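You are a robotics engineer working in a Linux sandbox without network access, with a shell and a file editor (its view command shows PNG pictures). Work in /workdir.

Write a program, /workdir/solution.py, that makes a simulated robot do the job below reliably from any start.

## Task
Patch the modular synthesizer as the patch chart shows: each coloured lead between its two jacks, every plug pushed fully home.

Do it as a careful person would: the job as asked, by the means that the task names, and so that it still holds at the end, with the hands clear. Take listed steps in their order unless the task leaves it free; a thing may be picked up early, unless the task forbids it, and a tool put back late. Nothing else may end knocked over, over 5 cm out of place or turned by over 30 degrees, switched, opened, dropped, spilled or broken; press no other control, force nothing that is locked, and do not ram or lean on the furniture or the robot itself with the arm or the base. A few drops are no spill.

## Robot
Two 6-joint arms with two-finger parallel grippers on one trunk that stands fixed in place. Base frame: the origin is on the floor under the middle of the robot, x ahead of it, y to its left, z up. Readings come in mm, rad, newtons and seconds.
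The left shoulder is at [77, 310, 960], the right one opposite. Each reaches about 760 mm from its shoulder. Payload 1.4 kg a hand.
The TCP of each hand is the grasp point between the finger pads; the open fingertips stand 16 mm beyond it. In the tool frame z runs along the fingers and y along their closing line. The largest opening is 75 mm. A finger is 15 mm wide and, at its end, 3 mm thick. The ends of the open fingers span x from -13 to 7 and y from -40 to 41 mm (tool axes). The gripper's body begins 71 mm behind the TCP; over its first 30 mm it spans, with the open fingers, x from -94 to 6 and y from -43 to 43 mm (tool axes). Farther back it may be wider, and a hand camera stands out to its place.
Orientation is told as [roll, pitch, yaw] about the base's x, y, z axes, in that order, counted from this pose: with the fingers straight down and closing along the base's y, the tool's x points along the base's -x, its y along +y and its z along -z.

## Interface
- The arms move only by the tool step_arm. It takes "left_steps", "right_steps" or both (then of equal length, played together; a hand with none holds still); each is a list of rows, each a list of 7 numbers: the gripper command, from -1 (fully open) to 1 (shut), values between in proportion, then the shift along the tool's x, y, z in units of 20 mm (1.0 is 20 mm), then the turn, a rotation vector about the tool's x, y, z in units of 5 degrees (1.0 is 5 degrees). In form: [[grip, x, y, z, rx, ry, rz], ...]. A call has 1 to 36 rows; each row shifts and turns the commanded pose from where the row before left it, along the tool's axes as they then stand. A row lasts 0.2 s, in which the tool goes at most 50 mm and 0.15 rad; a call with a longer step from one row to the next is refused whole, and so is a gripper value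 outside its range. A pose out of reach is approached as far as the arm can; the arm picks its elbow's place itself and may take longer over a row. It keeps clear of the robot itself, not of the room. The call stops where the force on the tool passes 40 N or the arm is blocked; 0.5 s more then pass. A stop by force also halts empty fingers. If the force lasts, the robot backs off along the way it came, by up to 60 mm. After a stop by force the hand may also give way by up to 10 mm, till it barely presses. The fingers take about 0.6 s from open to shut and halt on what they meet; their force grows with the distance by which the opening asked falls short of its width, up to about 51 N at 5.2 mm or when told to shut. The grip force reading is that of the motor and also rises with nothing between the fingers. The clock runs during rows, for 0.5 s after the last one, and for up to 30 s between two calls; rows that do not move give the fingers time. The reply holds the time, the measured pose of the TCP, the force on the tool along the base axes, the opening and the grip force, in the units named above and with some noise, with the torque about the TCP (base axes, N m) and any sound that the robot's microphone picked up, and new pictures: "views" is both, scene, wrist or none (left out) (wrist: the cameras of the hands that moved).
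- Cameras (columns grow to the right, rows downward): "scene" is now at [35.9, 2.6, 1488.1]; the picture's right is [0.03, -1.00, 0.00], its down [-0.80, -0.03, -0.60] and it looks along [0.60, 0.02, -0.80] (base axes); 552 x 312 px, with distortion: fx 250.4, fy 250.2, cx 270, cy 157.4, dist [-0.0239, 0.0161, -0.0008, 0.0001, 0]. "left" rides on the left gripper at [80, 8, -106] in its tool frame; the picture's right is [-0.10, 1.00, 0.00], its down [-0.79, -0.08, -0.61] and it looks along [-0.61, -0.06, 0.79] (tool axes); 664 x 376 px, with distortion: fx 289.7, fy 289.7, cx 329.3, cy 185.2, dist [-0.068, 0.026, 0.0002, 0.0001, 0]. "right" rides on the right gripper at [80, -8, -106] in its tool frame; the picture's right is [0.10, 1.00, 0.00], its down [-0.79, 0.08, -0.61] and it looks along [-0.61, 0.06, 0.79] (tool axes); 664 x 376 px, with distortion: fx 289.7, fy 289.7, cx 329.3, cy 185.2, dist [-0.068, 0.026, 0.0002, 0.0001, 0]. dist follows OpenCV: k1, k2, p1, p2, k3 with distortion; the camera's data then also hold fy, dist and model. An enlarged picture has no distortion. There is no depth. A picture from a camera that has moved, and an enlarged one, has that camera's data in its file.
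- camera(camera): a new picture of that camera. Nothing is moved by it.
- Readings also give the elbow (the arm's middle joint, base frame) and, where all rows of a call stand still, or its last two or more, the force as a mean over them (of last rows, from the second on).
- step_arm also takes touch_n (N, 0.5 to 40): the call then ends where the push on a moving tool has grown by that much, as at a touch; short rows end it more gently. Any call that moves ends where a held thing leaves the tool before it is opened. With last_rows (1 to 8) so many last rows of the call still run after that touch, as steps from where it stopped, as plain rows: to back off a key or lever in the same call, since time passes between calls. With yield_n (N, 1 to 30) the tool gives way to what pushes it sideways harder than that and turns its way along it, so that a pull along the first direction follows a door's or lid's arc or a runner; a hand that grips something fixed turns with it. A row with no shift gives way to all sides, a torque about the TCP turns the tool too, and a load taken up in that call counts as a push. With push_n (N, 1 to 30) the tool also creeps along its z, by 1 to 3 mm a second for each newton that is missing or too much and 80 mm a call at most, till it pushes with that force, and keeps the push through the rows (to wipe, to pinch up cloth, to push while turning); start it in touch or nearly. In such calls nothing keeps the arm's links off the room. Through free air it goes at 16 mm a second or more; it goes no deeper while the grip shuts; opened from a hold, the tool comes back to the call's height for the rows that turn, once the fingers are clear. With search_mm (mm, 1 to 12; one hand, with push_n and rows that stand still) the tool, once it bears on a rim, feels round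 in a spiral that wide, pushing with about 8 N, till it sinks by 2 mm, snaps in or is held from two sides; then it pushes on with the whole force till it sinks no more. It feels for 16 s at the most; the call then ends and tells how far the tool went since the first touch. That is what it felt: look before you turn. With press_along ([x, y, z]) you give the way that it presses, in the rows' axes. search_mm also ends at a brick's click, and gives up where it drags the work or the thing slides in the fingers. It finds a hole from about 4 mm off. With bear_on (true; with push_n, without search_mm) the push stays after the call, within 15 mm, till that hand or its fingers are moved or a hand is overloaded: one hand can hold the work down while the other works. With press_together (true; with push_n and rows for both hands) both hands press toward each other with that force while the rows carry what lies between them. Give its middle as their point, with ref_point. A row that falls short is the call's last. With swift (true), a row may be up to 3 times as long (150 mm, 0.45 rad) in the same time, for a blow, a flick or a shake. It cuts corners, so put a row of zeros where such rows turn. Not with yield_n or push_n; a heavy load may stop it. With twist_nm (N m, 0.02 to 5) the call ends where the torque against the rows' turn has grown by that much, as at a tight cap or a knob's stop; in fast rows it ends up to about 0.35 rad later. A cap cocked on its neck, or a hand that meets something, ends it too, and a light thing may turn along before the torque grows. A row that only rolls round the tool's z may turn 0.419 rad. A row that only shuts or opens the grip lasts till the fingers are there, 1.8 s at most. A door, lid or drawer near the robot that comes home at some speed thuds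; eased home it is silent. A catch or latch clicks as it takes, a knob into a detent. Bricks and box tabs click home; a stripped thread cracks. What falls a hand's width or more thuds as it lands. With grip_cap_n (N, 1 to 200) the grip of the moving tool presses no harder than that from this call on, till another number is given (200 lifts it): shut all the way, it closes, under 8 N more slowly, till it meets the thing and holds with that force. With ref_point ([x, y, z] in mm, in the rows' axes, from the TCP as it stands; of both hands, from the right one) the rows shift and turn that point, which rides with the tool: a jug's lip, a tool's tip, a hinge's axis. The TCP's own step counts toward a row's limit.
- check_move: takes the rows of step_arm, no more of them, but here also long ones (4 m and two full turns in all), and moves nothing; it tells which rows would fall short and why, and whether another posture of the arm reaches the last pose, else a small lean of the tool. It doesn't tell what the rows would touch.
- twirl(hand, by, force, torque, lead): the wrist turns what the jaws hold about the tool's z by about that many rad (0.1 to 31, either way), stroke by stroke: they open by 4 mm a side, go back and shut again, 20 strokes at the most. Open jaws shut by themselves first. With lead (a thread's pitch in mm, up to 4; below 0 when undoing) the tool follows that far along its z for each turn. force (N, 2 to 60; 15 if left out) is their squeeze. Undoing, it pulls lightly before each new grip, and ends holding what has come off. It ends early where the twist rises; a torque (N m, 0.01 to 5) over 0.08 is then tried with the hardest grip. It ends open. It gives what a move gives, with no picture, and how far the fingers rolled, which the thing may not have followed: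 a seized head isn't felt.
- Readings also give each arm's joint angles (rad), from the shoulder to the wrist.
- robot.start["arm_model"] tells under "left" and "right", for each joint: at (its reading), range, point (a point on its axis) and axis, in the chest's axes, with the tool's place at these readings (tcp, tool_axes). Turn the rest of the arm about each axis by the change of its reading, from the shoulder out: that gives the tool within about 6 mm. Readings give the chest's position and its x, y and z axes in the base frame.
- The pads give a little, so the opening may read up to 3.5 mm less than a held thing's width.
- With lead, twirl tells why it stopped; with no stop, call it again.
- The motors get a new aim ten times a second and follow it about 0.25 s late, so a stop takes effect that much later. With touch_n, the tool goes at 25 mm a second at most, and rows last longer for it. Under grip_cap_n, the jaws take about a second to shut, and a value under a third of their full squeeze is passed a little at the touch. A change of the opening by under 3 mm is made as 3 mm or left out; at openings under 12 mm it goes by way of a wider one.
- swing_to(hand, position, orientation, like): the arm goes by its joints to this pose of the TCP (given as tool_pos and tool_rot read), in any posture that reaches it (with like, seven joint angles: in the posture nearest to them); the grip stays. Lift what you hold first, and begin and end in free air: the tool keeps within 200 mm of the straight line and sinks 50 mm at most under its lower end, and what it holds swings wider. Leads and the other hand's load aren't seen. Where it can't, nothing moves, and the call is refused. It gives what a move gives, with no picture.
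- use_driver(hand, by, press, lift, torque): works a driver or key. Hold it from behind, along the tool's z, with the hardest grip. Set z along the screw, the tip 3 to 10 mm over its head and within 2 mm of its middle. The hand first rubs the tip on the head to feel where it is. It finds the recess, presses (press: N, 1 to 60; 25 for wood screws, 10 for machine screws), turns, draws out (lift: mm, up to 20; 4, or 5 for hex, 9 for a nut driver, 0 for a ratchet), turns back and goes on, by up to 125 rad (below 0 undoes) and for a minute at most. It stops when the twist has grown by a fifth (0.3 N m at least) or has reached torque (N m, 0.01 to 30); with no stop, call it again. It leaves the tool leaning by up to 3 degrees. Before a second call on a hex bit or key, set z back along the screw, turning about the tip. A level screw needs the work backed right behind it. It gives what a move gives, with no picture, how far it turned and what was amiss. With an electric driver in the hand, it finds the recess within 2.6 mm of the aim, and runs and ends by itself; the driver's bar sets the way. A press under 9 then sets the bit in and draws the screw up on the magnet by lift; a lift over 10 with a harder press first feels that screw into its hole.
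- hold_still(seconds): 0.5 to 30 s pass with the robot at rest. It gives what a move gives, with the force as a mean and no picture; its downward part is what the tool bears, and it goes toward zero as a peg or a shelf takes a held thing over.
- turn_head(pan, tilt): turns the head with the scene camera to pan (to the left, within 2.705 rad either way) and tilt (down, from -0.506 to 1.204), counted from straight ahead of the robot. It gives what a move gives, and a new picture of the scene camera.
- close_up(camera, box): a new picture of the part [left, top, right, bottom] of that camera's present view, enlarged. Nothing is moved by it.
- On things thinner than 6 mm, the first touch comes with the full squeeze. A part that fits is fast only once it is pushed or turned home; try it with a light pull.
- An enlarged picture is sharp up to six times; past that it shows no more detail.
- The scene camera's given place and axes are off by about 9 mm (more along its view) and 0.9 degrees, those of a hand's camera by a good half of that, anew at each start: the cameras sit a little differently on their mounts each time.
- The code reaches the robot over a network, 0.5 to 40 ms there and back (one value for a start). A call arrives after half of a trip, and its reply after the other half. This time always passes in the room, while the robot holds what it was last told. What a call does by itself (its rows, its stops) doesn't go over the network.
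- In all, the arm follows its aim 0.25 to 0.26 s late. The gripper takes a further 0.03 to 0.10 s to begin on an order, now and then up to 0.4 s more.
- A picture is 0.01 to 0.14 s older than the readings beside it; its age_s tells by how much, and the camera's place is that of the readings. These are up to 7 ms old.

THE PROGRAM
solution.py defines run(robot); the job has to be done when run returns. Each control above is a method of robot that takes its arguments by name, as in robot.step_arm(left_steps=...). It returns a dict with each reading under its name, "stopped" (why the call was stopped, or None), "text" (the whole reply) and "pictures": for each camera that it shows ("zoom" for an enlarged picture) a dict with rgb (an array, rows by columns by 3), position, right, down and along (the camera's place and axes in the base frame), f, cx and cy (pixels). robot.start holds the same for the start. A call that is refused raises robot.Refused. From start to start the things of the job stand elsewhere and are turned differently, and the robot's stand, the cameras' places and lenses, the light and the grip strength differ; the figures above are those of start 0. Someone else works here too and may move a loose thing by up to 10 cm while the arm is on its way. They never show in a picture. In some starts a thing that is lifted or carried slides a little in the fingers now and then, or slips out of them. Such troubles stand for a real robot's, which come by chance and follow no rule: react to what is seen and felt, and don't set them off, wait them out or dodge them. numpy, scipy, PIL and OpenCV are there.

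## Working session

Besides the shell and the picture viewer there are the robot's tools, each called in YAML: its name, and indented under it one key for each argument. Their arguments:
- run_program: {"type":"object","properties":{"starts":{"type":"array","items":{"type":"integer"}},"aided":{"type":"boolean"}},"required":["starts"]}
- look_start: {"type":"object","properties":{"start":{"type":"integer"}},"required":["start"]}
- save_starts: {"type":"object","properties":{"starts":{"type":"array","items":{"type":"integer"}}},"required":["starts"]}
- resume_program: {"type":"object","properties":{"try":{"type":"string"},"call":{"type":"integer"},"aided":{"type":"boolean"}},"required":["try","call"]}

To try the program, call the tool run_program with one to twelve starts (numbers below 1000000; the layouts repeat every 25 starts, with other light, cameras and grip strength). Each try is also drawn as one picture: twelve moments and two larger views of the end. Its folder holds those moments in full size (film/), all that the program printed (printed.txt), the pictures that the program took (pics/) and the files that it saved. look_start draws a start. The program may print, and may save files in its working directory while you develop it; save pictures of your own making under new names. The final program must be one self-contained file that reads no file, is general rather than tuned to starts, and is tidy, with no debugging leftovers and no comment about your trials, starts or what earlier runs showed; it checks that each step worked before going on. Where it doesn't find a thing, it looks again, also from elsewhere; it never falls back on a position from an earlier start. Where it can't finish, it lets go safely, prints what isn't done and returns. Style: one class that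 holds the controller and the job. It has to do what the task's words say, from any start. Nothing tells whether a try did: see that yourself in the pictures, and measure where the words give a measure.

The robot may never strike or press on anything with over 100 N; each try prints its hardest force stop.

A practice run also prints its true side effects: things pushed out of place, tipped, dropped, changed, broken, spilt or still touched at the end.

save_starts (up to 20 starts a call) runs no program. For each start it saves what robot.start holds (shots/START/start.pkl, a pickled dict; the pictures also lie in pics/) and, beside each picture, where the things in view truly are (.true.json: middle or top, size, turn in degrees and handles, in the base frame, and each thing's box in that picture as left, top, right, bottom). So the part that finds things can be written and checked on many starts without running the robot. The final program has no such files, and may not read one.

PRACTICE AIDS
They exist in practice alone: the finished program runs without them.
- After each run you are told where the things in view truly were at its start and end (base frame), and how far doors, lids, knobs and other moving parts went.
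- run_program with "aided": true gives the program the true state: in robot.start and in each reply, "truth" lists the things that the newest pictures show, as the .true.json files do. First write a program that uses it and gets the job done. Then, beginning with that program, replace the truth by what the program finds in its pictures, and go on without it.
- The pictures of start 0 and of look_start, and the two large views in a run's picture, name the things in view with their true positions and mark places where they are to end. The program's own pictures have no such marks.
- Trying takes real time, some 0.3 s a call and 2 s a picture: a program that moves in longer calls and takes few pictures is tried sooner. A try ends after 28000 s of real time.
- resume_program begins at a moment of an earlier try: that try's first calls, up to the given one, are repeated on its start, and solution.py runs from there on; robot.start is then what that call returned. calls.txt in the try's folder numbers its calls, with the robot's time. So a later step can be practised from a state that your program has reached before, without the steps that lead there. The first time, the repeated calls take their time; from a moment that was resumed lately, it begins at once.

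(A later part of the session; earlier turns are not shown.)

```bash
cd /workdir && cat part1.py
```

```text
import itertools
from collections import namedtuple

import cv2
import numpy as np
from scipy.optimize import least_squares
from scipy.spatial.transform import Rotation

SIDE = {'left': 1, 'right': -1}
OTHER = {'left': 'right', 'right': 'left'}
UP = np.array([0.0, 0.0, 1.0])
FINGERS_DOWN = np.diag([-1.0, 1.0, -1.0])
TIP = np.array([1.5, 0.0, 16.0])
HEEL = np.array([7.0, 0.0, 16.0])
MAX_STRETCH, MAX_LAG = 510.0, 205.0
JOINT_STIFFNESS = np.array([72.0, 75, 76, 9.7, 9.5, 10])
JOINT_PLAY = np.array([4.0, 8, 5, 6, 3, 2]) / 1000

PITCH, JACK_Z, CASE_H, CASE_D = 33.0, 30.0, 68.0, 84.0
LIGHT = np.array([1, 1, 0, 0, 0, 1, 1, 0, 0, 0], bool)
JACK_Y = (4.5 - np.arange(10)) * PITCH
BOARD_Z, TABLE_Z = -4.0, -13.0
HUES = {'red': (355, 17, 0.14), 'yellow': (56, 18, 0.22), 'green': (138, 32, 0.07), 'blue': (222, 20, 0.14)}
PLUG_W, PLUG_L, PIN_L, CONE_L, CABLE_L = 12.0, 28.0, 14.0, 9.0, 260.0
PLUG_MIDDLE = np.array([-PLUG_L / 2, 0, 0])


def turn(vector):
    return cv2.Rodrigues(np.array(vector, float))[0]


def turn_of(R):
    return Rotation.from_matrix(R).as_rotvec()


def pose(R=np.eye(3), p=(0, 0, 0)):
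    T = np.eye(4)
    T[:3, :3], T[:3, 3] = R, p
    return T


def inv(T):
    return pose(T[:3, :3].T, -T[:3, :3].T @ T[:3, 3])


def apply(T, points):
    return np.asarray(points, float) @ T[:3, :3].T + T[:3, 3]


def nudge(T, x):
    return T @ pose(turn(x[:3]), x[3:6])


def shifted(T, by):
    return pose(T[:3, :3], T[:3, 3] + by)


def attitude(heading, tilt, roll=0.0):
    """Tool axes: fingers leaning from the vertical toward a heading, then rolled (degrees)."""
    heading, tilt, roll = np.radians([heading, tilt, roll])
    return turn([0, 0, heading]) @ turn([0, -tilt, 0]) @ FINGERS_DOWN @ turn([0, 0, roll])


def heading_of(T):
    return np.degrees(np.arctan2(T[1, 0], T[0, 0]))


def level(T):
    return pose(turn([0, 0, np.radians(heading_of(T))]), T[:3, 3])


def hand_points(width):
    """Points on the gripper's outside, in its own axes; the first eight are on the fingertips' ends and sides."""
    points = [(x, side * (width / 2 + out), 16 - back)
              for back, front, out in ((0, -4, 0), (0, -4, 3), (20, -18, 10), (30, -25, 13), (45, -37, 18), (70, -72, 26))
              for x in (front, 7) for side in (1, -1)]
    points += itertools.product((-94, -60, -27, 6), (-43, 0, 43), (-62, -90))
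    points += [(-44 + 33 * np.cos(a), 33 * np.sin(a), z) for a in np.arange(8) * np.pi / 4 for z in (-120, -200)]
    points += [(88 + x, y, -117 + z) for x, z in ((19, 0), (-19, 0), (0, 19), (0, -19), (-50, 0)) for y in (-22, 22)]
    return np.array(points, float)


def finger_hulls(width):
    points = np.r_[hand_points(width)[:24], [(x, side * width / 2, -54) for x in (-72, 7) for side in (1, -1)]]
    return points[::2], points[1::2]


def box_distance(points, low, high):
    beyond = np.maximum(np.subtract(low, points), points - high)
    return np.linalg.norm(np.maximum(beyond, 0), axis=-1) + np.minimum(beyond.max(-1), 0)


def link_frames(q, side):
    steps = [((0, 0, 0), (0, 0, -side), q[0]), ((20, 0, 0), (0, 1, 0), q[1]),
             ((0, 0, 264), (0, 1, 0), q[2] - np.pi / 2), ((245, 0, 60), (0, 1, 0), q[3]),
             ((74, 0, 0), (0, 0, side), q[4] - np.pi / 2), ((0, 0, 0), (-side, 0, 0), q[5])]
    T, frames, axes = np.eye(4), [], []
    for offset, axis, angle in steps:
        T = T @ pose(turn(np.multiply(axis, angle)), offset)
        frames.append(T)
        axes.append(T[:3, :3] @ axis)
    return frames, axes


def forward(q, side):
    return link_frames(q, side)[0][5] @ pose([[0, 0, 1], [0, 1, 0], [-1, 0, 0]], (166.3, 0, -44.4))


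def gravity_torques(q, side):
    frames, axes = link_frames(q, side)
    masses = [(1, 1.5, (0, 0, 132)), (2, 1.0, (122, 0, 30)), (3, 0.8, (60, 0, 20)), (5, 0.9, (76, 0, 0))]
    torque = np.zeros(6)
    for link, mass, centre in masses:
        centre = apply(frames[link], centre)
        for j in range(link + 1):
            arm = centre - frames[j][:3, 3]
            torque[j] += mass * 9.81e-3 * (axes[j][1] * arm[0] - axes[j][0] * arm[1])
    return torque


def inverse(T, side):
    """Joint angles and shoulder-to-wrist distance for one or many tool poses in the arm's frame."""
    R = T[..., :3, :3]
    w = T[..., :3, 3] + R @ np.array([-44.4, 0, -166.3])
    a = np.arctan2(w[..., 1], w[..., 0])
    c, s, z = np.cos(a), np.sin(a), R[..., 2]
    pitch = np.arctan2(-z[..., 2], z[..., 0] * c + z[..., 1] * s)
    r = np.hypot(w[..., 0], w[..., 1]) - 20 - 74 * np.cos(pitch)
    h = w[..., 2] + 74 * np.sin(pitch)
    stretch, upper, fore = np.hypot(r, h), 264, np.hypot(245, 60)
    bend = np.arccos(np.clip((np.minimum(stretch, 514) ** 2 - upper ** 2 - fore ** 2) / (2 * upper * fore), -1, 1))
    q1 = np.arctan2(r, h) - np.arctan2(fore * np.sin(bend), upper + fore * np.cos(bend))
    q2 = bend + np.arctan2(60, 245)
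    q4 = np.pi / 2 + side * np.arcsin(np.clip(z[..., 1] * c - z[..., 0] * s, -1, 1))
    x0 = -np.stack([c * np.sin(pitch), s * np.sin(pitch), np.cos(pitch)], -1)
    q5 = -side * np.arctan2((np.cross(x0, R[..., 0]) * z).sum(-1), (x0 * R[..., 0]).sum(-1))
    return np.stack([-side * a, q1, q2, pitch + np.pi / 2 - q1 - q2, q4, q5], -1), stretch


def camera_pose(picture):
    axes = np.array([picture['right'], picture['down'], picture['along']]).T
    return pose(Rotation.from_matrix(axes).as_matrix(), picture['position'])


def project(picture, P):
    """Pixels of points given in the camera's frame."""
    P = np.asarray(P, float)
    z = np.maximum(P[..., 2], 1e-3)
    x, y = P[..., 0] / z, P[..., 1] / z
    if 'dist' in picture:
        k1, k2, p1, p2, k3 = picture['dist']
        r2 = np.minimum(x * x + y * y, 4.0)
        g = 1 + r2 * (k1 + r2 * (k2 + r2 * k3))
        x, y = x * g + 2 * p1 * x * y + p2 * (r2 + 2 * x * x), y * g + p1 * (r2 + 2 * y * y) + 2 * p2 * x * y
    return np.stack([x * picture['f'] + picture['cx'], y * picture.get('fy', picture['f']) + picture['cy']], -1)


def sample(image, uv, fill=np.nan):
    uv = np.clip(uv, -1e4, 1e4).astype(np.float32)
    out = cv2.remap(image, uv.reshape(-1, uv.shape[-2], 2), None, cv2.INTER_LINEAR,
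                    borderMode=cv2.BORDER_CONSTANT, borderValue=(fill,) * 4)
    return out.reshape(uv.shape[:-1] + image.shape[2:])


def brightness(picture):
    if 'grey' not in picture:
        picture['grey'] = cv2.GaussianBlur(np.log(picture['rgb'].astype(np.float32).mean(2) + 20), (0, 0), 0.8)
    return picture['grey']


def synth_edges():
    """Rows of point, tangent, way to the brighter side, and whether that side is known."""
    rows = []
    for i in np.flatnonzero(LIGHT[:-1] != LIGHT[1:]):
        y, bright = JACK_Y[i] - PITCH / 2, 1 if LIGHT[i] else -1
        rows += [(0, y, z, 0, 0, 1, 0, bright, 0, 1) for z in np.arange(4, 66, 3)]
        rows += [(x, y, CASE_H, 1, 0, 0, 0, bright, 0, 1) for x in np.arange(4, 82, 4)]
    for y, light in zip(JACK_Y, LIGHT):
        for a in np.linspace(0, 2 * np.pi, 8 if light else 16, endpoint=False):
            c, s = np.cos(a), np.sin(a)
            if light:
                rows.append((-0.6, y + 2.2 * c, JACK_Z + 2.2 * s, 0, -s, c, 0, c, s, 1))
            else:
                rows.append((0, y + 7.75 * c, JACK_Z + 7.75 * s, 0, -s, c, 0, -c, -s, 1))
        for d in (-11, 0, 11):
            rows.append((0, y + d, CASE_H, 0, 1, 0, 0, 0, 1, 0))
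            if light:
                rows.append((CASE_D, y + d, CASE_H, 0, 1, 0, -1, 0, 0, 0))
    return np.array(rows, float)


SYNTH_EDGES = synth_edges()


def find_edges(picture, image, T, edges, reach, least):
    """Look across each model edge for the nearest strong step in the image."""
    uv, ahead, aside = (project(picture, apply(T, edges[:, :3] + 0.2 * d)) for d in (0, edges[:, 3:6], edges[:, 6:9]))
    normal = (ahead - uv)[:, ::-1] * [1, -1]
    normal /= np.linalg.norm(normal, axis=1)[:, None] + 1e-9
    normal *= np.where((normal * (aside - uv)).sum(1) < 0, -1, 1)[:, None]
    k = np.arange(-np.ceil(reach) - 1, np.ceil(reach) + 1.1, 0.5)
    line = uv[:, None] + k[:, None] * normal[:, None]
    profile = sum(sample(image, line + d * normal[:, None, ::-1] * [1, -1]) for d in (-1, 0, 1)) / 3
    slope, k = np.nan_to_num(profile[:, 4:] - profile[:, :-4]), k[3:-3]
    slope = np.where(edges[:, 9:] > 0, slope, np.abs(slope))
    before, here, after = slope[:, :-2], slope[:, 1:-1], slope[:, 2:]
    peaks = np.where((here >= before) & (here > after), here, 0)
    best = np.arange(len(edges)), (peaks * np.exp(-0.5 * (k / reach) ** 2)).argmax(1)
    offset = k[best[1]] + 0.25 * (before - after)[best] / np.minimum((before - 2 * here + after)[best], -1e-6)
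    return peaks[best] > least, normal, uv + offset[:, None] * normal


def track_synth(picture, T, reaches=(5, 3, 2, 1.2, 1)):
    """Refine the synth's pose in the camera; also gives how many edge points agree, and their share."""
    leads = (np.max([tinted(picture, colour) for colour in HUES], 0) > 0.9).astype(np.float32)
    hidden = cv2.dilate(cv2.erode(leads, np.ones((3, 3))), np.ones((7, 7))) + picture.get('fingers', 0)
    start, eye, edges = T, inv(T)[:3, 3], SYNTH_EDGES
    if eye[2] < CASE_H + 12:
        edges = edges[edges[:, 0] < 1]
    if eye[0] > -15:
        edges = edges[edges[:, 2] >= CASE_H]
    for reach in reaches:
        shown = sample(hidden, project(picture, apply(T, edges[:, :3])), 1) < 0.1
        if shown.sum() < 30:
            return T, 0, 0.0
        scale = picture['f'] / np.median(apply(T, edges[shown, :3])[:, 2])
        seen, normal, found = find_edges(picture, brightness(picture), T, edges, max(reach * scale, 2), 0.05)
        seen &= shown

        def misfit(x):
            return ((project(picture, apply(nudge(T, x), edges[seen, :3])) - found[seen]) * normal[seen]).sum(1)

        def cost(x):
            D = inv(start) @ nudge(T, x)
            return np.r_[misfit(x) / max(0.3, 0.25 * reach * scale), turn_of(D[:3, :3]) / 0.03, D[:3, 3] / 10]

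        x = least_squares(cost, np.zeros(6), loss='cauchy', x_scale=[0.005] * 3 + [1] * 3, ftol=1e-5).x
        agree = int((np.abs(misfit(x)) < max(0.7, 0.3 * scale)).sum())
        T = nudge(T, x)
    return T, agree, agree / shown.sum()


def detail(image, size):
    return image - 0.7 * cv2.GaussianBlur(image, (0, 0), size)


def search_panel(picture, T, span=70):
    """Slide the front panel's pattern over the picture to get the synth's rough pose in the camera."""
    def grid(margin):
        y, z = np.meshgrid(164 + margin - np.arange(0, 330 + 2 * margin, 2),
                           CASE_H - 1 + margin - np.arange(0, CASE_H + 2 * margin, 2))
        return np.stack([0 * y, y, z], -1)

    _, y, z = np.moveaxis(grid(0), -1, 0)
    module = ((165 - y) // PITCH).astype(int)
    radius = np.hypot(y - JACK_Y[module], z - JACK_Z)
    pattern = np.select([radius < 2.4, radius < 7.75, LIGHT[module], z > 43], [0, 1, 0.85, 0.25], 0)
    pattern = detail(cv2.GaussianBlur(pattern.astype(np.float32), (0, 0), 0.75), 6)
    image = cv2.GaussianBlur(brightness(picture), (0, 0), picture['f'] / max(T[2, 3], 100))
    points, best = grid(span), (-1, T)
    for roll in np.linspace(-0.15, 0.15, 7):
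        for yaw in (-0.1, 0, 0.1):
            for depth in (-36, -24, -12, 0, 12, 24, 36):
                U = nudge(T, [roll, 0, yaw, depth, 0, 0])
                flat = sample(image, project(picture, apply(U, points)), float(image.mean()))
                _, score, _, (a, b) = cv2.minMaxLoc(cv2.matchTemplate(detail(flat, 6), pattern, cv2.TM_CCOEFF_NORMED))
                if score > best[0]:
                    best = score, nudge(U, [0, 0, 0, 0, span - 2 * a, span - 2 * b])
    return best[1]


def search_top(picture, camera):
    """Places in the room, best first, where the picture shows the pattern of the synth's top."""
    y, x = np.meshgrid(163.5 - np.arange(0, 330, 3), CASE_D - 1.5 - np.arange(0, CASE_D, 3))
    module = ((165 - y) // PITCH).astype(int)
    knob = np.hypot(y - JACK_Y[module], x - 65) < 8
    pattern = cv2.GaussianBlur(np.where(knob, 1 - LIGHT[module], LIGHT[module]).astype(np.float32), (0, 0), 1)
    y, x = np.meshgrid(598.5 - np.arange(0, 1200, 3), 758.5 - np.arange(0, 510, 3))
    image, found = brightness(picture), []
    for height in (710, 750, 790):
        for yaw in np.radians(np.arange(-30, 31, 3)):
            U = pose(turn([0, 0, yaw]), (0, 0, height))
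            points = apply(inv(camera) @ U, np.stack([x, y, 0 * x + CASE_H], -1))
            flat = sample(image, project(picture, points), float(image.mean()))
            _, score, _, (a, b) = cv2.minMaxLoc(cv2.matchTemplate(flat, pattern, cv2.TM_CCOEFF_NORMED))
            found.append((score, U @ pose(p=(760 - 3 * b - CASE_D, 600 - 3 * a - 165, 0))))
    return [T for _, T in sorted(found, key=lambda item: -item[0])]


def find_fingertip(picture, expected):
    """Pixel of the dark, pointed fingertip near a point given in the camera's frame."""
    image, mm = brightness(picture), picture['f'] / expected[2]
    u, v = project(picture, expected)
    half = int(9 * mm)
    a, b = np.meshgrid(*[np.arange(-half, half + 1) / mm] * 2)
    inside = (b > 0) & (np.abs(a) < 1.2 + 0.15 * b)
    outside = (b < 0) | (np.abs(a) > 2.5 + 0.7 * b)
    near = np.hypot(a, b) < 9
    kernel = (outside & near) / (outside & near).sum() - (inside & near) / (inside & near).sum()
    score = cv2.filter2D(image, -1, kernel.astype(np.float32), borderType=cv2.BORDER_REPLICATE)
    columns, rows = np.meshgrid(np.arange(image.shape[1]), np.arange(image.shape[0]))
    _, contrast, _, (u, v) = cv2.minMaxLoc(np.where(np.hypot(columns - u, rows - v) < 20 * mm, score, 0))
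    window = np.hypot(columns - u, rows - v) < 5 * mm
    dark = window & (image < np.mean(np.percentile(image[window], [8, 70])))
    if contrast < 0.15 or not dark.any():
        return None
    top = np.percentile(rows[dark], 1)
    return np.array([columns[dark & (rows < top + 0.8 * mm)].mean(), top])


def tinted(picture, colour):
    """How surely each pixel has a lead's colour, after balancing on the picture's grey parts."""
    if 'hsv' not in picture:
        rgb = cv2.GaussianBlur(picture['rgb'].astype(np.float32), (0, 0), 0.6)
        lit = rgb[::3, ::3].reshape(-1, 3)
        lit = np.r_[lit[(lit.max(1) > 50) & (lit.max(1) < 240)], np.ones((1, 3), np.float32)]
        tint = lit / lit.mean(1, keepdims=True)
        white = np.median(tint, 0)
        for _ in range(2):
            spread = np.abs(tint - white).max(1)
            white = np.median(tint[spread <= np.median(spread)], 0)
        unclipped = np.clip((255 - rgb.max(2, keepdims=True)) / 25, 0, 1)
        picture['hsv'] = cv2.split(cv2.cvtColor(rgb / (1 + (white - 1) * unclipped), cv2.COLOR_RGB2HSV))
    if colour not in picture:
        hue, saturation, value = picture['hsv']
        middle, width, palest = HUES[colour]
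        vivid = np.clip((saturation * value / (value + 15) - palest) / 0.15, 0, 1)
        picture[colour] = vivid * np.clip((width - np.abs((hue - middle + 180) % 360 - 180)) / 6 + 0.5, 0, 1)
    return picture[colour]


def read_chart(picture):
    """The two jacks of each colour, from the chart's row of dots; None where that row isn't made out."""
    dots, ring = [], np.array([(np.cos(a), np.sin(a)) for a in np.arange(24) * np.pi / 12])
    for colour in HUES:
        image, found = tinted(picture, colour), []
        depth = cv2.GaussianBlur(cv2.distanceTransform((image > 0.5).astype(np.uint8), cv2.DIST_L2, 5), (0, 0), 1.2)
        while len(found) < 7 and depth.max() > 1.8:
            _, radius, _, middle = cv2.minMaxLoc(depth)
            cv2.circle(depth, middle, int(2 * radius) + 2, 0, -1)
            if sample(image, middle + (1.4 * radius + 2) * ring, 1).mean() < 0.25:
                found.append((*middle, colour))
        dots += found
    dots.sort()
    uv, grey = np.array([dot[:2] for dot in dots], float), brightness(picture)
    best, chart = 0.8, None
    for first, last in itertools.combinations(range(len(dots)), 2):
        along = uv[last] - uv[first]
        length = np.linalg.norm(along)
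        if length < 80:
            continue
        along /= length
        row = [i for i in range(first, last + 1) if abs((uv[i] - uv[first]) @ [-along[1], along[0]]) < length / 70]
        if sorted(dots[i][2] for i in row) != sorted(2 * list(HUES)):
            continue
        gaps = np.diff(uv[row] @ along)
        steps = gaps / np.median(gaps)
        if np.abs(steps - steps.round()).max() > 0.25 or steps.min() < 0.5:
            continue
        slots = np.r_[0, np.cumsum(steps.round())].astype(int)
        for shift in range(len(LIGHT) - slots[-1]):
            curve = np.polyfit(slots + shift, uv[row], 2)
            beside = np.arange(len(LIGHT))[:, None] + [-0.36, 0.36]
            shade = sample(grey, np.stack([np.polyval(c, beside) for c in curve.T], -1), 0).mean(1)
            match = np.corrcoef(shade, LIGHT)[0, 1]
            if match > best:
                best, chart = match, {c: [int(s + shift) for i, s in zip(row, slots) if dots[i][2] == c] for c in HUES}
    return chart


def plug_surface():
    """Points on a plug's rounded body: the origin is the pin's foot, and x runs along the pin."""
    radius = 1.6
    a, b = np.meshgrid(*[np.linspace(0, np.pi / 2, 4)] * 2)
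    corner = radius * np.stack([np.cos(a) * np.cos(b), np.sin(a) * np.cos(b), np.sin(b)], -1).reshape(-1, 3)
    corner += np.array([PLUG_L, PLUG_W, PLUG_W]) / 2 - radius
    return np.concatenate([corner * signs for signs in itertools.product((1, -1), repeat=3)]) + PLUG_MIDDLE


PLUG_SURFACE = plug_surface()
PLUG_TAIL = np.array([(x, r * np.cos(a), r * np.sin(a)) for x, r in ((-PLUG_L, 4.5), (-PLUG_L - CONE_L - 4, 2.0))
                      for a in np.arange(12) * np.pi / 6])


def flatten(picture, image, camera, middle, half):
    """The image as it falls on the level plane through a point, at 1 mm a pixel; rows run along y."""
    x, y = np.meshgrid(*[np.arange(-size, size + 1.0) for size in half])
    return sample(image, project(picture, apply(inv(camera), np.stack([x, y, 0 * x], -1) + middle)), 0)


def plug_pattern(eye, heading):
    """Weights that add up to one over a plug's outline on the plane of its axis, and to minus one round it."""
    mask = np.zeros((101, 101), np.uint8)
    for part in (PLUG_TAIL, PLUG_SURFACE):
        points = (part - PLUG_MIDDLE) @ turn([0, 0, heading]).T
        points = (eye + (points - eye) * eye[2] / (eye[2] - points[:, 2:]))[:, :2]
        cv2.fillConvexPoly(mask, cv2.convexHull(np.int32((points + 50) * 8)), 1, shift=3)
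    x, y = np.meshgrid(*[np.arange(-50, 51)] * 2)
    along, across = x * np.cos(heading) + y * np.sin(heading), y * np.cos(heading) - x * np.sin(heading)
    away = cv2.distanceTransform(1 - mask, cv2.DIST_L2, 3)
    inside = mask > 0
    around = ((away > 0.5) & (away < 4) & (along > -PLUG_L / 2 - CONE_L)) * 1.0
    around += (away > 2) & (away < 10) & (along > 0) & (np.abs(across) < 8)
    return (inside / inside.sum() - around / around.sum()).astype(np.float32)


def find_plugs(picture, image, camera, middle, half, headings=np.radians(np.arange(-180, 180, 6))):
    """Scores and poses of the plugs that lie with their axis in the level plane through a point, best first."""
    flat = flatten(picture, image, camera, middle, np.add(half, 50))
    thick = cv2.morphologyEx(cv2.morphologyEx(flat, cv2.MORPH_CLOSE, np.ones((3, 3))), cv2.MORPH_OPEN,
                             cv2.getStructuringElement(cv2.MORPH_ELLIPSE, (11, 11)))
    flat = 0.6 * thick + 0.4 * flat
    scores = np.array([cv2.matchTemplate(flat, plug_pattern(camera[:3, 3] - middle, heading), cv2.TM_CCORR)
                       for heading in headings])
    best, found = scores.max(0), []
    while best.max() > 0.3 and len(found) < 3:
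        _, score, _, (a, b) = cv2.minMaxLoc(best)
        R = turn([0, 0, headings[scores[:, b, a].argmax()]])
        found.append((score, pose(R, middle + np.array([a - half[0], b - half[1], 0]) + R[:, 0] * PLUG_L / 2)))
        x, y = np.meshgrid(np.arange(best.shape[1]) - a, np.arange(best.shape[0]) - b)
        best[(np.abs(x * R[0, 0] + y * R[1, 0] + 8) < 36) & (np.abs(x * R[0, 1] + y * R[1, 1]) < 11)] = 0
    return found


def trace_cable(picture, image, camera, plug, height):
    """Points, 5 mm apart, along the cable that leaves a plug, as far as it shows on the plane at that height."""
    eye, point = camera[:3, 3], apply(plug, [-PLUG_L - CONE_L, 0, 0])
    point = eye + (point - eye) * (eye[2] - height) / (eye[2] - point[2])
    heading, path, doubt = np.arctan2(-plug[1, 0], -plug[0, 0]), [], 0
    bends = np.radians(np.arange(-36, 37, 4))
    while len(path) < 52 and doubt < 3:
        ways = np.stack([np.cos(heading + bends), np.sin(heading + bends), 0 * bends], -1)[:, None]
        ahead, aside = point + ways * np.arange(3, 13)[:, None], ways[..., [1, 0, 2]] * [-1, 1, 0]
        shade = {d: sample(image, project(picture, apply(inv(camera), ahead + d * aside)), 0).mean(1)
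                 for d in (-4, -1, 0, 1, 4)}
        line = (shade[-1] + shade[0] + shade[1]) / 3
        i = (line - 0.25 * (shade[-4] + shade[4]) - 0.25 * bends ** 2).argmax()
        doubt = doubt + 1 if line[i] < 0.25 else 0
        heading, point = heading + bends[i], point + 5 * ways[i, 0]
        path.append(point)
    return np.array(path[:len(path) - doubt]).reshape(-1, 3)


def with_glare(picture, image, size):
    """Count white glare as colour where colour borders on it from two sides."""
    glare = np.clip((picture['rgb'].min(2).astype(np.float32) - 190) / 25, 0, 1)
    return np.maximum(image, glare * cv2.morphologyEx(np.clip(2 * image, 0, 1), cv2.MORPH_CLOSE, np.ones((size, size))))


def fit_plug(picture, colour, start, spread, reaches=(3, 2, 1, 0.6, 0.6)):
    """Fit a plug's outline near a pose in the camera; gives its pose and the share of the outline that agrees."""
    T, scale = start, picture['f'] / start[2, 3]
    image = with_glare(picture, tinted(picture, colour), int(16 * scale))
    hidden = picture.get('fingers', 0 * image)
    rgb = cv2.GaussianBlur(picture['rgb'].astype(np.float32), (0, 0), 0.7)
    for reach in reaches:
        corners = project(picture, apply(T, PLUG_SURFACE))
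        hull = cv2.convexHull(corners.astype(np.float32), returnPoints=False).ravel()
        hull = np.r_[hull, hull[0]]
        way = np.r_[0, np.cumsum(np.linalg.norm(np.diff(corners[hull], axis=0), axis=1))]
        points = np.stack([np.interp(np.linspace(0, way[-1], 90), way, c) for c in PLUG_SURFACE[hull].T], -1)
        uv = project(picture, apply(T, points))
        normal = np.gradient(uv, axis=0)[:, ::-1] * [1, -1]
        normal *= np.sign((normal * (uv - uv.mean(0))).sum()) / np.linalg.norm(normal, axis=1)[:, None]
        span = max(reach * scale, 2.5)
        k = np.arange(-np.ceil(span) - 4, np.ceil(span) + 4.1, 0.5)
        line = uv[:, None] + k[:, None] * normal[:, None]
        shade, share = sample(rgb, line, 0), sample(image, line, 0)
        step = np.linalg.norm(shade[:, 8:-4] - shade[:, 4:-8], axis=2)
        leaves = np.clip(share[:, :-12] - share[:, 12:], 0, 1)
        before, here, after, k = step[:, :-2], step[:, 1:-1], step[:, 2:], k[7:-7]
        peaks = np.where((here >= before) & (here > after), np.sqrt(here) * leaves[:, 1:-1], 0)
        best = np.arange(len(uv)), (peaks * np.exp(-0.5 * (k / span) ** 2)).argmax(1)
        offset = k[best[1]] + 0.25 * (before - after)[best] / np.minimum((before - 2 * here + after)[best], -1e-6)
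        shown = sample(hidden, uv, 1) < 0.5
        seen, found = shown & (peaks[best] > 1.5), uv + offset[:, None] * normal

        def misfit(x):
            return ((project(picture, apply(nudge(T, x), points[seen])) - found[seen]) * normal[seen]).sum(1) / scale

        def cost(x):
            D = pose(p=-PLUG_MIDDLE) @ inv(start) @ nudge(T, x) @ pose(p=PLUG_MIDDLE)
            bounded = 2 * np.arcsinh(misfit(x) / (0.25 * reach)) / (1 + np.abs(misfit(x)) / reach) ** 0.5
            return np.r_[bounded / 4, np.r_[turn_of(D[:3, :3]), D[:3, 3]] / spread]

        x = least_squares(cost, np.zeros(6), x_scale=[0.03] * 3 + [1] * 3, ftol=1e-5).x
        agree = (np.abs(misfit(x)) < max(0.3, 0.7 / scale)).sum() / max(shown.sum(), 50)
        T = nudge(T, x)
    return T, agree


def match_plug(picture, colour, start, spread, changes):
    """The best of the fits that begin from several guesses: turns about the plug's middle, and shifts."""
    middle, best = pose(p=PLUG_MIDDLE), (start, 0)
    for change in changes:
        fit = fit_plug(picture, colour, nudge(start @ middle, change) @ inv(middle), spread)
        if fit[1] > best[1] + 0.05:
            best = fit
        if best[1] > 0.7:
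            break
    return best
```

```bash
cd /workdir && sed -n 1,400p part2.py
```

```text
Pinch = namedtuple('Pinch', 'pose width way plug lead turned')


class Patcher:
    ERROR_SIZES = np.r_[[0.03] * 3, [0.05] * 3, [0.002] * 3, [0.008] * 3, [12.0] * 3, [0.007] * 3, [1.0] * 3]
    HOLD = inv(pose(attitude(0, 30), (-17, 0, -2)) @ pose(p=-TIP))
    AIM_OFFSETS = [(0, 0), (0, 0), (0, 1), (0, -1), (1, 0), (-1, 0)]
    ROCKING = [(0, 0, 0), (0, 0, 9), (0, 9, 0), (0, 0, -9), (0, -9, 0)]

    def __init__(self, robot):
        self.robot = robot
        self.state = robot.start
        chest = pose(np.array(self.state['chest axes']).T, self.state['chest position'])
        self.base, self.limits, self.mount, self.views = {}, {}, {}, dict(self.state['pictures'])
        for hand in SIDE:
            model = self.state['arm_model'][hand]
            self.base[hand] = chest @ pose(p=(*model['point'][0][:2], model['point'][1][2]))
            self.limits[hand] = np.delete(model['range'], 2, 0).T + [[0.04], [-0.04]]
            self.mount[hand] = inv(self.reading(hand)) @ camera_pose(self.views[hand])
        self.command = {hand: self.reading(hand) for hand in SIDE}
        self.grip = {hand: -1.0 for hand in SIDE}
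        self.wound, self.halted = {hand: np.zeros(6) for hand in SIDE}, set()
        self.errors = {hand: np.zeros(len(self.ERROR_SIZES)) for hand in SIDE}
        self.sightings = {hand: [] for hand in SIDE}
        self.synth = self.board = self.head = self.chart = None
        self.loose, self.gaps, self.seated, self.snapped = {}, {}, set(), False
        self.seating_force, self.full_pushes = 23.0, [0] * len(JACK_Y)
        self.tries, self.attempts = dict.fromkeys(HUES, 0), {colour: [] for colour in HUES}

    # ---- arm model

    def reading(self, hand):
        R = Rotation.from_euler('xyz', self.state[hand + '_tool_rot']).as_matrix()
        return pose(R @ FINGERS_DOWN, self.state[hand + '_tool_pos'])

    def joints(self, hand, T=None):
        return inverse(inv(self.base[hand]) @ (self.reading(hand) if T is None else T), SIDE[hand])[0]

    def modelled_tool(self, hand, q, torque, errors):
        return shifted(self.base[hand] @ forward(q + errors[:6] + errors[6:12] * torque, SIDE[hand]), errors[12:15])

    def true_pose(self, hand, T=None):
        q = self.joints(hand, T)
        return self.modelled_tool(hand, q, gravity_torques(q, SIDE[hand]), self.errors[hand])

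    def camera_in_tool(self, hand, errors=None):
        return nudge(self.mount[hand], (self.errors[hand] if errors is None else errors)[15:])

    def camera(self, hand):
        return self.true_pose(hand) @ self.camera_in_tool(hand)

    def calibrate(self, hand, camera):
        """Fit the arm's joint offsets and sag to all camera poses that were measured against the synth."""
        q = self.joints(hand)
        self.sightings[hand].append((q, gravity_torques(q, SIDE[hand]), camera))

        def cost(u):
            errors, terms = u * self.ERROR_SIZES, [u]
            mount = inv(self.camera_in_tool(hand, errors))
            for q, torque, seen in self.sightings[hand]:
                D = inv(self.modelled_tool(hand, q, torque, errors)) @ seen @ mount
                terms += [D[:3, 3] / 0.8, cv2.Rodrigues(D[:3, :3])[0].ravel() / 0.005]
            return np.concatenate(terms)

        fit = least_squares(cost, self.errors[hand] / self.ERROR_SIZES, max_nfev=4)
        self.errors[hand] = fit.x * self.ERROR_SIZES

    def solve(self, hand, T):
        """Joint readings that put the tool truly at the poses T, and the room left to the arm's limits."""
        errors = self.errors[hand]
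        q, stretch = inverse(inv(shifted(self.base[hand], errors[12:15])) @ T, SIDE[hand])
        q = q - errors[:6]
        if q.ndim == 1:
            q = q - errors[6:12] * gravity_torques(q, SIDE[hand])
        low, high = self.limits[hand]
        return q, np.minimum((MAX_STRETCH - stretch) / 100, np.minimum(q - low, high - q).min(-1))

    def reaches(self, hand, T):
        return self.solve(hand, T)[1] > 0

    def posture(self, hand, q):
        q = np.clip(q, *self.limits[hand])
        q[2] = max(q[2], 0.36)
        return self.base[hand] @ forward(q, SIDE[hand])

    def command_for(self, hand, T):
        return self.posture(hand, self.solve(hand, T)[0])

    def aim(self, hand):
        return self.true_pose(hand, self.command[hand])

    # ---- motion

    def call(self, name, **arguments):
        reply = getattr(self.robot, name)(**arguments)
        if 'left_tool_pos' in reply:
            self.state = reply
        self.snapped |= 'heard: snap' in reply['text']
        return reply

    def play(self, commands, rest=0, **options):
        """Send each hand through its commanded poses, one a row; tells whether all rows ran."""
        rows = {hand: [] for hand in commands}
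        for hand, poses in commands.items():
            for A, B in zip([self.command[hand]] + poses, poses):
                wound = self.wound[hand] + 0.7 * (self.joints(hand, B) - self.joints(hand, A))
                self.wound[hand] = np.clip(wound, -JOINT_PLAY, JOINT_PLAY)
                swing, shift = turn_of(A[:3, :3].T @ B[:3, :3]), B[:3, 3] - A[:3, 3]
                count = 1 + int(max(np.linalg.norm(shift) / 49, np.linalg.norm(swing) / 0.148))
                rows[hand] += [np.r_[self.grip[hand], (A[:3, :3] @ turn(swing * i / count)).T @ shift / count / 20,
                                     swing / count / np.radians(5)].tolist() for i in range(count)]
        length = max(map(len, rows.values())) + rest
        for hand in rows:
            rows[hand] += [[self.grip[hand]] + [0.0] * 6] * (length - len(rows[hand]))
        for first in range(0, length, 36):
            reply = self.call('step_arm', **{hand + '_steps': rows[hand][first:first + 36] for hand in rows}, **options)
            if reply['stopped'] or 'out of reach' in reply['text']:
                self.command.update({hand: self.reading(hand) for hand in commands})
                self.halted.update(SIDE if reply['stopped'] else commands)
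                return False
        self.command.update({hand: poses[-1] for hand, poses in commands.items()})
        return True

    def line(self, hand, targets, step):
        """Commanded poses along straight lines through true poses."""
        here, commands = self.aim(hand), []
        for target in targets:
            swing, shift = turn_of(here[:3, :3].T @ target[:3, :3]), target[:3, 3] - here[:3, 3]
            count = 1 + int(max(np.linalg.norm(shift) / step, np.linalg.norm(swing) / 0.135))
            commands += [self.command_for(hand, shifted(nudge(here, np.r_[swing * part, 0, 0, 0]), shift * part))
                         for part in np.arange(1, count + 1) / count]
            here = target
        return commands

    def move(self, paths, step=40.0, rest=0):
        return self.play({hand: self.line(hand, targets, step) for hand, targets in paths.items()}, rest)

    def miss(self, hand, T):
        return T[:3, 3] - self.true_pose(hand)[:3, 3]

    def approach(self, hand, T):
        """Commands for a short, slow move that make up for the joints' lag, and for their friction where they turn back."""
        need = self.solve(hand, T)[0] - self.joints(hand)
        need += np.sign(need) * np.minimum(1.5 * np.abs(need), JOINT_PLAY - np.sign(need) * self.wound[hand])
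        q, count = self.joints(hand, self.command[hand]), 1 + int(np.linalg.norm(self.miss(hand, T)) / 14)
        return [self.posture(hand, q + need * (i + 1) / count) for i in range(count)]

    def ease(self, targets):
        return self.play({hand: self.approach(hand, T) for hand, T in targets.items()})

    def loaded(self, hand, command, force, offset=(0, 0, 0)):
        """A command changed so that the soft arm, held where it is, presses with a force at or beside its fingertips."""
        errors, q = self.errors[hand], self.joints(hand)
        q = q + errors[:6] + errors[6:12] * gravity_torques(q, SIDE[hand])
        frames, axes = link_frames(q, SIDE[hand])
        force, offset = np.array([force, offset]) @ self.base[hand][:3, :3]
        point = apply(forward(q, SIDE[hand]), TIP) + offset
        torque = [axis @ np.cross(point - frame[:3, 3], force) / 1000 for frame, axis in zip(frames, axes)]
        return self.posture(hand, self.joints(hand, command) + torque / JOINT_STIFFNESS)

    def set_jaws(self, hand, width):
        self.grip[hand] = float(np.clip(1 - width / 37.5, -1, 1))

    def jaws(self, hand, width, **options):
        self.set_jaws(hand, width)
        self.play({hand: [self.command[hand]]}, **options)
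        return self.width(hand)

    def width(self, hand):
        return self.state[hand + '_gripper_width']

    def park(self):
        """Lift the hands straight up, then take them out of the head camera's view."""
        for _ in range(3):
            paths = {}
            for hand, side in SIDE.items():
                here, parked = self.aim(hand), pose(attitude(0, 10), (280, 430 * side, 960))
                if np.linalg.norm(here[:3, 3] - parked[:3, 3]) > 20:
                    rise = 0 if self.synth is None else max(0, 130 - apply(inv(self.synth) @ here, TIP)[2])
                    paths[hand] = [shifted(here, rise * UP), parked]
            if not paths or self.move(paths):
                break
        while self.halted:
            self.anchor(self.halted.pop())

    def anchor(self, hand):
        """After a stop the commanded pose is known only roughly: set it anew where the hand stands."""
        T = self.command[hand] = self.reading(hand)
        try:
            self.call('swing_to', hand=hand, position=T[:3, 3].tolist(), like=list(self.state[hand + '_joint angles']),
                      orientation=Rotation.from_matrix(T[:3, :3] @ FINGERS_DOWN).as_euler('xyz').tolist())
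        except self.robot.Refused:
            pass

    # ---- the bench

    def at(self, heading, tilt, point, synth=None):
        """The tool pose with the fingertips at a point of the synth's frame."""
        return (self.synth if synth is None else synth) @ pose(attitude(heading, tilt), point) @ pose(p=-TIP)

    def on_ground(self, points, height=0.0):
        """Points seen by the head, slid along their sight lines to a height over the board or the table."""
        eye, points = self.head[:3, 3], np.asarray(points)

        def slid(z):
            return eye + (points - eye) * ((eye[2] - z - height) / (eye[2] - points[..., 2]))[..., None]

        return slid(self.ground(slid(self.board[2, 3] + BOARD_Z)))

    def ground(self, points, margin=0):
        x, y, _ = np.moveaxis(apply(inv(self.board), points), -1, 0)
        on_board = (np.abs(y) < 210 + margin) & (np.abs(x - 85) < 220 + margin)
        return self.board[2, 3] + np.where(on_board, BOARD_Z, TABLE_Z)

    def clearance(self, poses, width, plugs):
        """The gripper's least distance from the synth and the ground, and that of its fingers from lesser things."""
        points = np.einsum('nij,mj->nmi', poses[:, :3, :3], hand_points(width)) + poses[:, None, :3, 3]
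        local, height = apply(inv(self.synth), points), points[..., 2] - self.ground(points, 4)
        body = [box_distance(local, (-2, -177, -50), (CASE_D + 2, 177, CASE_H + 2)),
                box_distance(local, (48, -160, 0), (70, 160, 84)), height[:, 24:]]
        fingers = [np.where(height[:, :8] < -5, -1, 99)]
        fingers += [box_distance(local[:, :20], (-45, JACK_Y[jack] - 7, 22), (0, JACK_Y[jack] + 7, 38))
                    for jack in self.gaps]
        fingers += [box_distance(apply(inv(plug), points[:, :12]), (-PLUG_L - 6, -6, -30), (PIN_L, 6, 6))
                    for plug in plugs]
        return np.hstack(body).min(1), np.hstack(fingers).min(1)

    # ---- seeing

    def zoom(self, camera, points, margin=0):
        """An enlarged picture of points given in the camera's frame."""
        view = self.views[camera]
        size = np.array(view['rgb'].shape[1::-1], float)
        uv = np.clip(project(view, points), 0, size)
        half = np.maximum((np.ptp(uv, axis=0) / 2 + margin) / size, 1 / 12).max().clip(0, 0.5) * size
        middle = np.clip((uv.min(0) + uv.max(0)) / 2, half, size - half)
        box = [float(value) for value in (*(middle - half), *(middle + half))]
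        return self.call('close_up', camera=camera, box=box)['pictures']['zoom']

    def look_at(self, frame, *ranges):
        return self.zoom('scene', apply(inv(self.head) @ frame, list(itertools.product(*ranges))))

    def find_synth(self):
        corners = list(itertools.product((0, CASE_D), (-200, 200), (0, CASE_H)))
        for pan, tilt in ((0, 0.92), (0.3, 0.95), (-0.3, 0.95), (0, 0.75)):
            view = self.call('turn_head', pan=pan, tilt=tilt)['pictures']['scene']
            camera = camera_pose(view)
            for guess in search_top(view, camera)[:6:2]:
                picture = self.zoom('scene', apply(inv(camera) @ guess, corners))
                T, count, _ = track_synth(picture, search_panel(picture, inv(camera) @ guess, 40))
                if count > 170:
                    self.synth = self.board = level(camera @ T)
                    self.head = self.synth @ inv(T)
                    return True
        return False

    def follow_synth(self):
        """Bring the synth's place up to date; gives the head's picture of it, or None."""
        for attempt in range(3):
            if attempt:
                view = self.call('camera', camera='scene')['pictures']['scene']
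                guess = search_top(view, self.head)[2 * attempt - 2]
                lift = (self.head[2, 3] - self.synth[2, 3] - CASE_H) / (self.head[2, 3] - guess[2, 3] - CASE_H)
                self.synth = shifted(guess, (guess[:3, 3] + CASE_H * UP - self.head[:3, 3]) * (lift - 1))
            picture = self.look_at(self.synth, (-50, CASE_D), (-185, 185), (0, CASE_H))
            guess = inv(self.head) @ self.synth
            T, count, share = track_synth(picture, search_panel(picture, guess, 40) if attempt else guess)
            if count > 165 and share > 0.7:
                self.synth = level(self.head @ T)
                self.synth[2, 3] = self.board[2, 3]
                return picture, T
        return None

    def find_chart(self):
        for left, right in ((240, -240), (420, -60), (60, -420), (450, -450)):
            self.chart = read_chart(self.look_at(self.synth, (330, 450), (left, right), (0, 330)))
            if self.chart:
                return True
        return False

    def find_fingertips(self, hand):
        """Correct the hand camera's place on the hand by where it sees the open fingertips."""
        half = self.width(hand) / 2 + 1.2
        tips = apply(inv(self.mount[hand]), [(7, -half, 16), (7, half, 16)])
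        picture = self.zoom(hand, tips, 40)
        found = [find_fingertip(picture, tip) for tip in tips]
        if any(pixel is None for pixel in found):
            return False
        fit = least_squares(lambda x: (project(picture, tips - x) - found).ravel(), np.zeros(3))
        if np.abs(fit.fun).max() > 6 or np.linalg.norm(fit.x) > 25:
            return False
        self.mount[hand] = self.mount[hand] @ pose(p=fit.x)
        return True

    def mark_fingers(self, hand, picture):
        picture['fingers'] = np.zeros(picture['rgb'].shape[:2], np.float32)
        for hull in finger_hulls(self.width(hand) + 2):
            uv = project(picture, apply(inv(self.camera_in_tool(hand)), hull))
            cv2.fillConvexPoly(picture['fingers'], cv2.convexHull(np.int32(uv)), 1)
        return picture

    def sight_synth(self, hand, guess=None):
        """The synth's pose as a hand's camera has it, or None. Without a fresh guess it is also searched for."""
        picture = self.mark_fingers(hand, self.call('camera', camera=hand)['pictures'][hand])
        start = inv(self.camera(hand)) @ (self.synth if guess is None else guess)
        fits = [track_synth(picture, start)]
        if guess is None or fits[0][2] < 0.6:
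            fits.append(track_synth(picture, search_panel(picture, start)))
        T, count, share = max(fits, key=lambda fit: fit[1])
        return self.camera(hand) @ T if count >= 55 and share >= 0.55 else None

    def raised(self, point, height):
        """Where a point that the head saw on the ground is, if it really lies that much higher."""
        return point + (self.head[:3, 3] - point) * height / (self.head[2, 3] - point[2])

    def sight_plug(self, hand, colour, guess):
        """The pose of a lying plug as a hand's camera has it, or None if none lies near the guess."""
        camera, middle = self.camera(hand), apply(guess, PLUG_MIDDLE)
        picture = self.zoom(hand, apply(inv(camera), middle + list(itertools.product((-34, 34), (-34, 34), (0, 20)))))
        image = with_glare(picture, tinted(picture, colour), int(16 * picture['f'] / apply(inv(camera), middle)[2]))
        headings, found = np.radians(heading_of(guess) + np.arange(-24, 25, 6)), []
        for height in (0, 8, 16, 24):
            place = self.raised(middle, height)
            found += [(np.linalg.norm(apply(plug, PLUG_MIDDLE) - place) + height / 3 - 20 * score, plug)
                      for score, plug in find_plugs(picture, image, camera, place, (22, 22), headings) if score > 0.4]
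        if not found:
            return None
        plug = min(found, key=lambda item: item[0])[1]
        changes = [(roll, pitch, 0, 0, 0, 0) for pitch in (0, 0.25, -0.25) for roll in (0, 0.35, -0.35, 0.7)]
        T, agree = match_plug(picture, colour, inv(camera) @ plug, (0.2, 0.1, 0.1, 5, 4, 5), changes)
        return camera @ T if agree > 0.4 else None

    def sight_cable(self, hand, colour, point, way):
        """Where a hand's camera has the cable that should lie at a point, or None."""
        camera, aside = self.camera(hand), np.cross(UP, way)
        heights, offsets = np.meshgrid(np.arange(0, 25, 4), np.arange(-26, 26.1, 0.5), indexing='ij')
        places = np.array([self.raised(point, height) for height in heights[:, 0]])[:, None] + offsets[..., None] * aside
        points = apply(inv(camera), places[:, :, None] + np.arange(-8, 9)[:, None] * way)
        picture = self.zoom(hand, points.reshape(-1, 3), 10)
        shade = sample(tinted(picture, colour), project(picture, points), 0).mean(2)
        shade = cv2.filter2D(shade, -1, np.hanning(13)[None] / 6)
        best = np.unravel_index((shade - np.abs(offsets) / 100 - heights / 120).argmax(), shade.shape)
        return places[best] if shade[best] > 0.3 and abs(offsets[best]) < 23 else None

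    def sight_held(self, hand, colour):
        """The pose in the tool of the plug between the fingers, or None."""
        mount = self.camera_in_tool(hand)
        picture = self.mark_fingers(hand, self.zoom(hand, apply(inv(mount) @ self.HOLD, PLUG_SURFACE), 20))
        changes = [(0, pitch, 0, 0, 0, lift) for lift in (0, 4, -5) for pitch in (0, 0.17, -0.17, 0.34, -0.34)]
        T, agree = match_plug(picture, colour, inv(mount) @ self.HOLD, (0.03, 0.08, 0.02, 4, 1, 2), changes)
        return mount @ T if agree > 0.4 else None

    def survey(self):
        """See from the head which jacks hold their plugs, how deep, and where the other plugs lie."""
        self.park()
        seen = self.follow_synth()
        if seen is None:
            return False
        picture, T = seen
        self.gaps = {}
        for colour, jacks in self.chart.items():
            image = tinted(picture, colour)
            for jack in jacks:
                middle = np.array([-PLUG_L / 2 - 5, JACK_Y[jack], JACK_Z])
                for score, plug in find_plugs(picture, image, inv(T), middle, (9, 3), [0.0])[:1]:
                    plug[1, 3] = JACK_Y[jack]
                    fitted = fit_plug(picture, colour, T @ plug, (0.5, 0.02, 0.02, 3, 0.5, 0.1), (2, 1))[0]
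                    gap = -(inv(T) @ fitted)[0, 3]
                    if score > 0.45 and gap < PIN_L - 1:
                        self.gaps[jack] = gap
        self.overview = self.look_at(self.board, (-170, 330), (-400, 400), (0,))
        self.loose = {colour: self.find_loose(colour) for colour in self.chart}
        return True

    def find_loose(self, colour):
        missing, image = len(self.open_jacks(colour)), tinted(self.overview, colour)
        middle, half = apply(self.board, [80, 0, 0]), np.array([280, 430])
        rows, columns = np.nonzero(flatten(self.overview, image, self.head, middle, half) > 0.7)
        if not missing or len(rows) < 60:
            return []
        low, high = np.array([columns.min(), rows.min()]), np.array([columns.max(), rows.max()])
        plugs = []
        for score, plug in find_plugs(self.overview, image, self.head, middle + [*((low + high) // 2 - half), 0],
                                      (high - low) // 2 + 3):
            centre = self.on_ground(apply(plug, PLUG_MIDDLE), PLUG_W / 2)
            plug = pose(plug[:3, :3], centre + plug[:3, 0] * PLUG_L / 2)
            in_synth = box_distance(apply(inv(self.synth) @ plug, [0, 0, 0]), (-7, -172, -50), (20, 172, 50)) < 0
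            if score > 0.45 and not in_synth:
                plugs.append(plug)
        return plugs[:missing]

    def clutter(self, colour, poses, width):
        """How much of other leads lies where the fingers would close."""
        image = np.max([tinted(self.overview, other) for other in HUES if other != colour], 0)
        line = [(HEEL[0], y, HEEL[2]) for y in np.linspace(-width / 2 - 4, width / 2 + 4, 15)]
        points = np.einsum('nij,mj->nmi', poses[:, :3, :3], line) + poses[:, None, :3, 3]
        return sample(image, project(self.overview, apply(inv(self.head), points)), 0).max(1)
```

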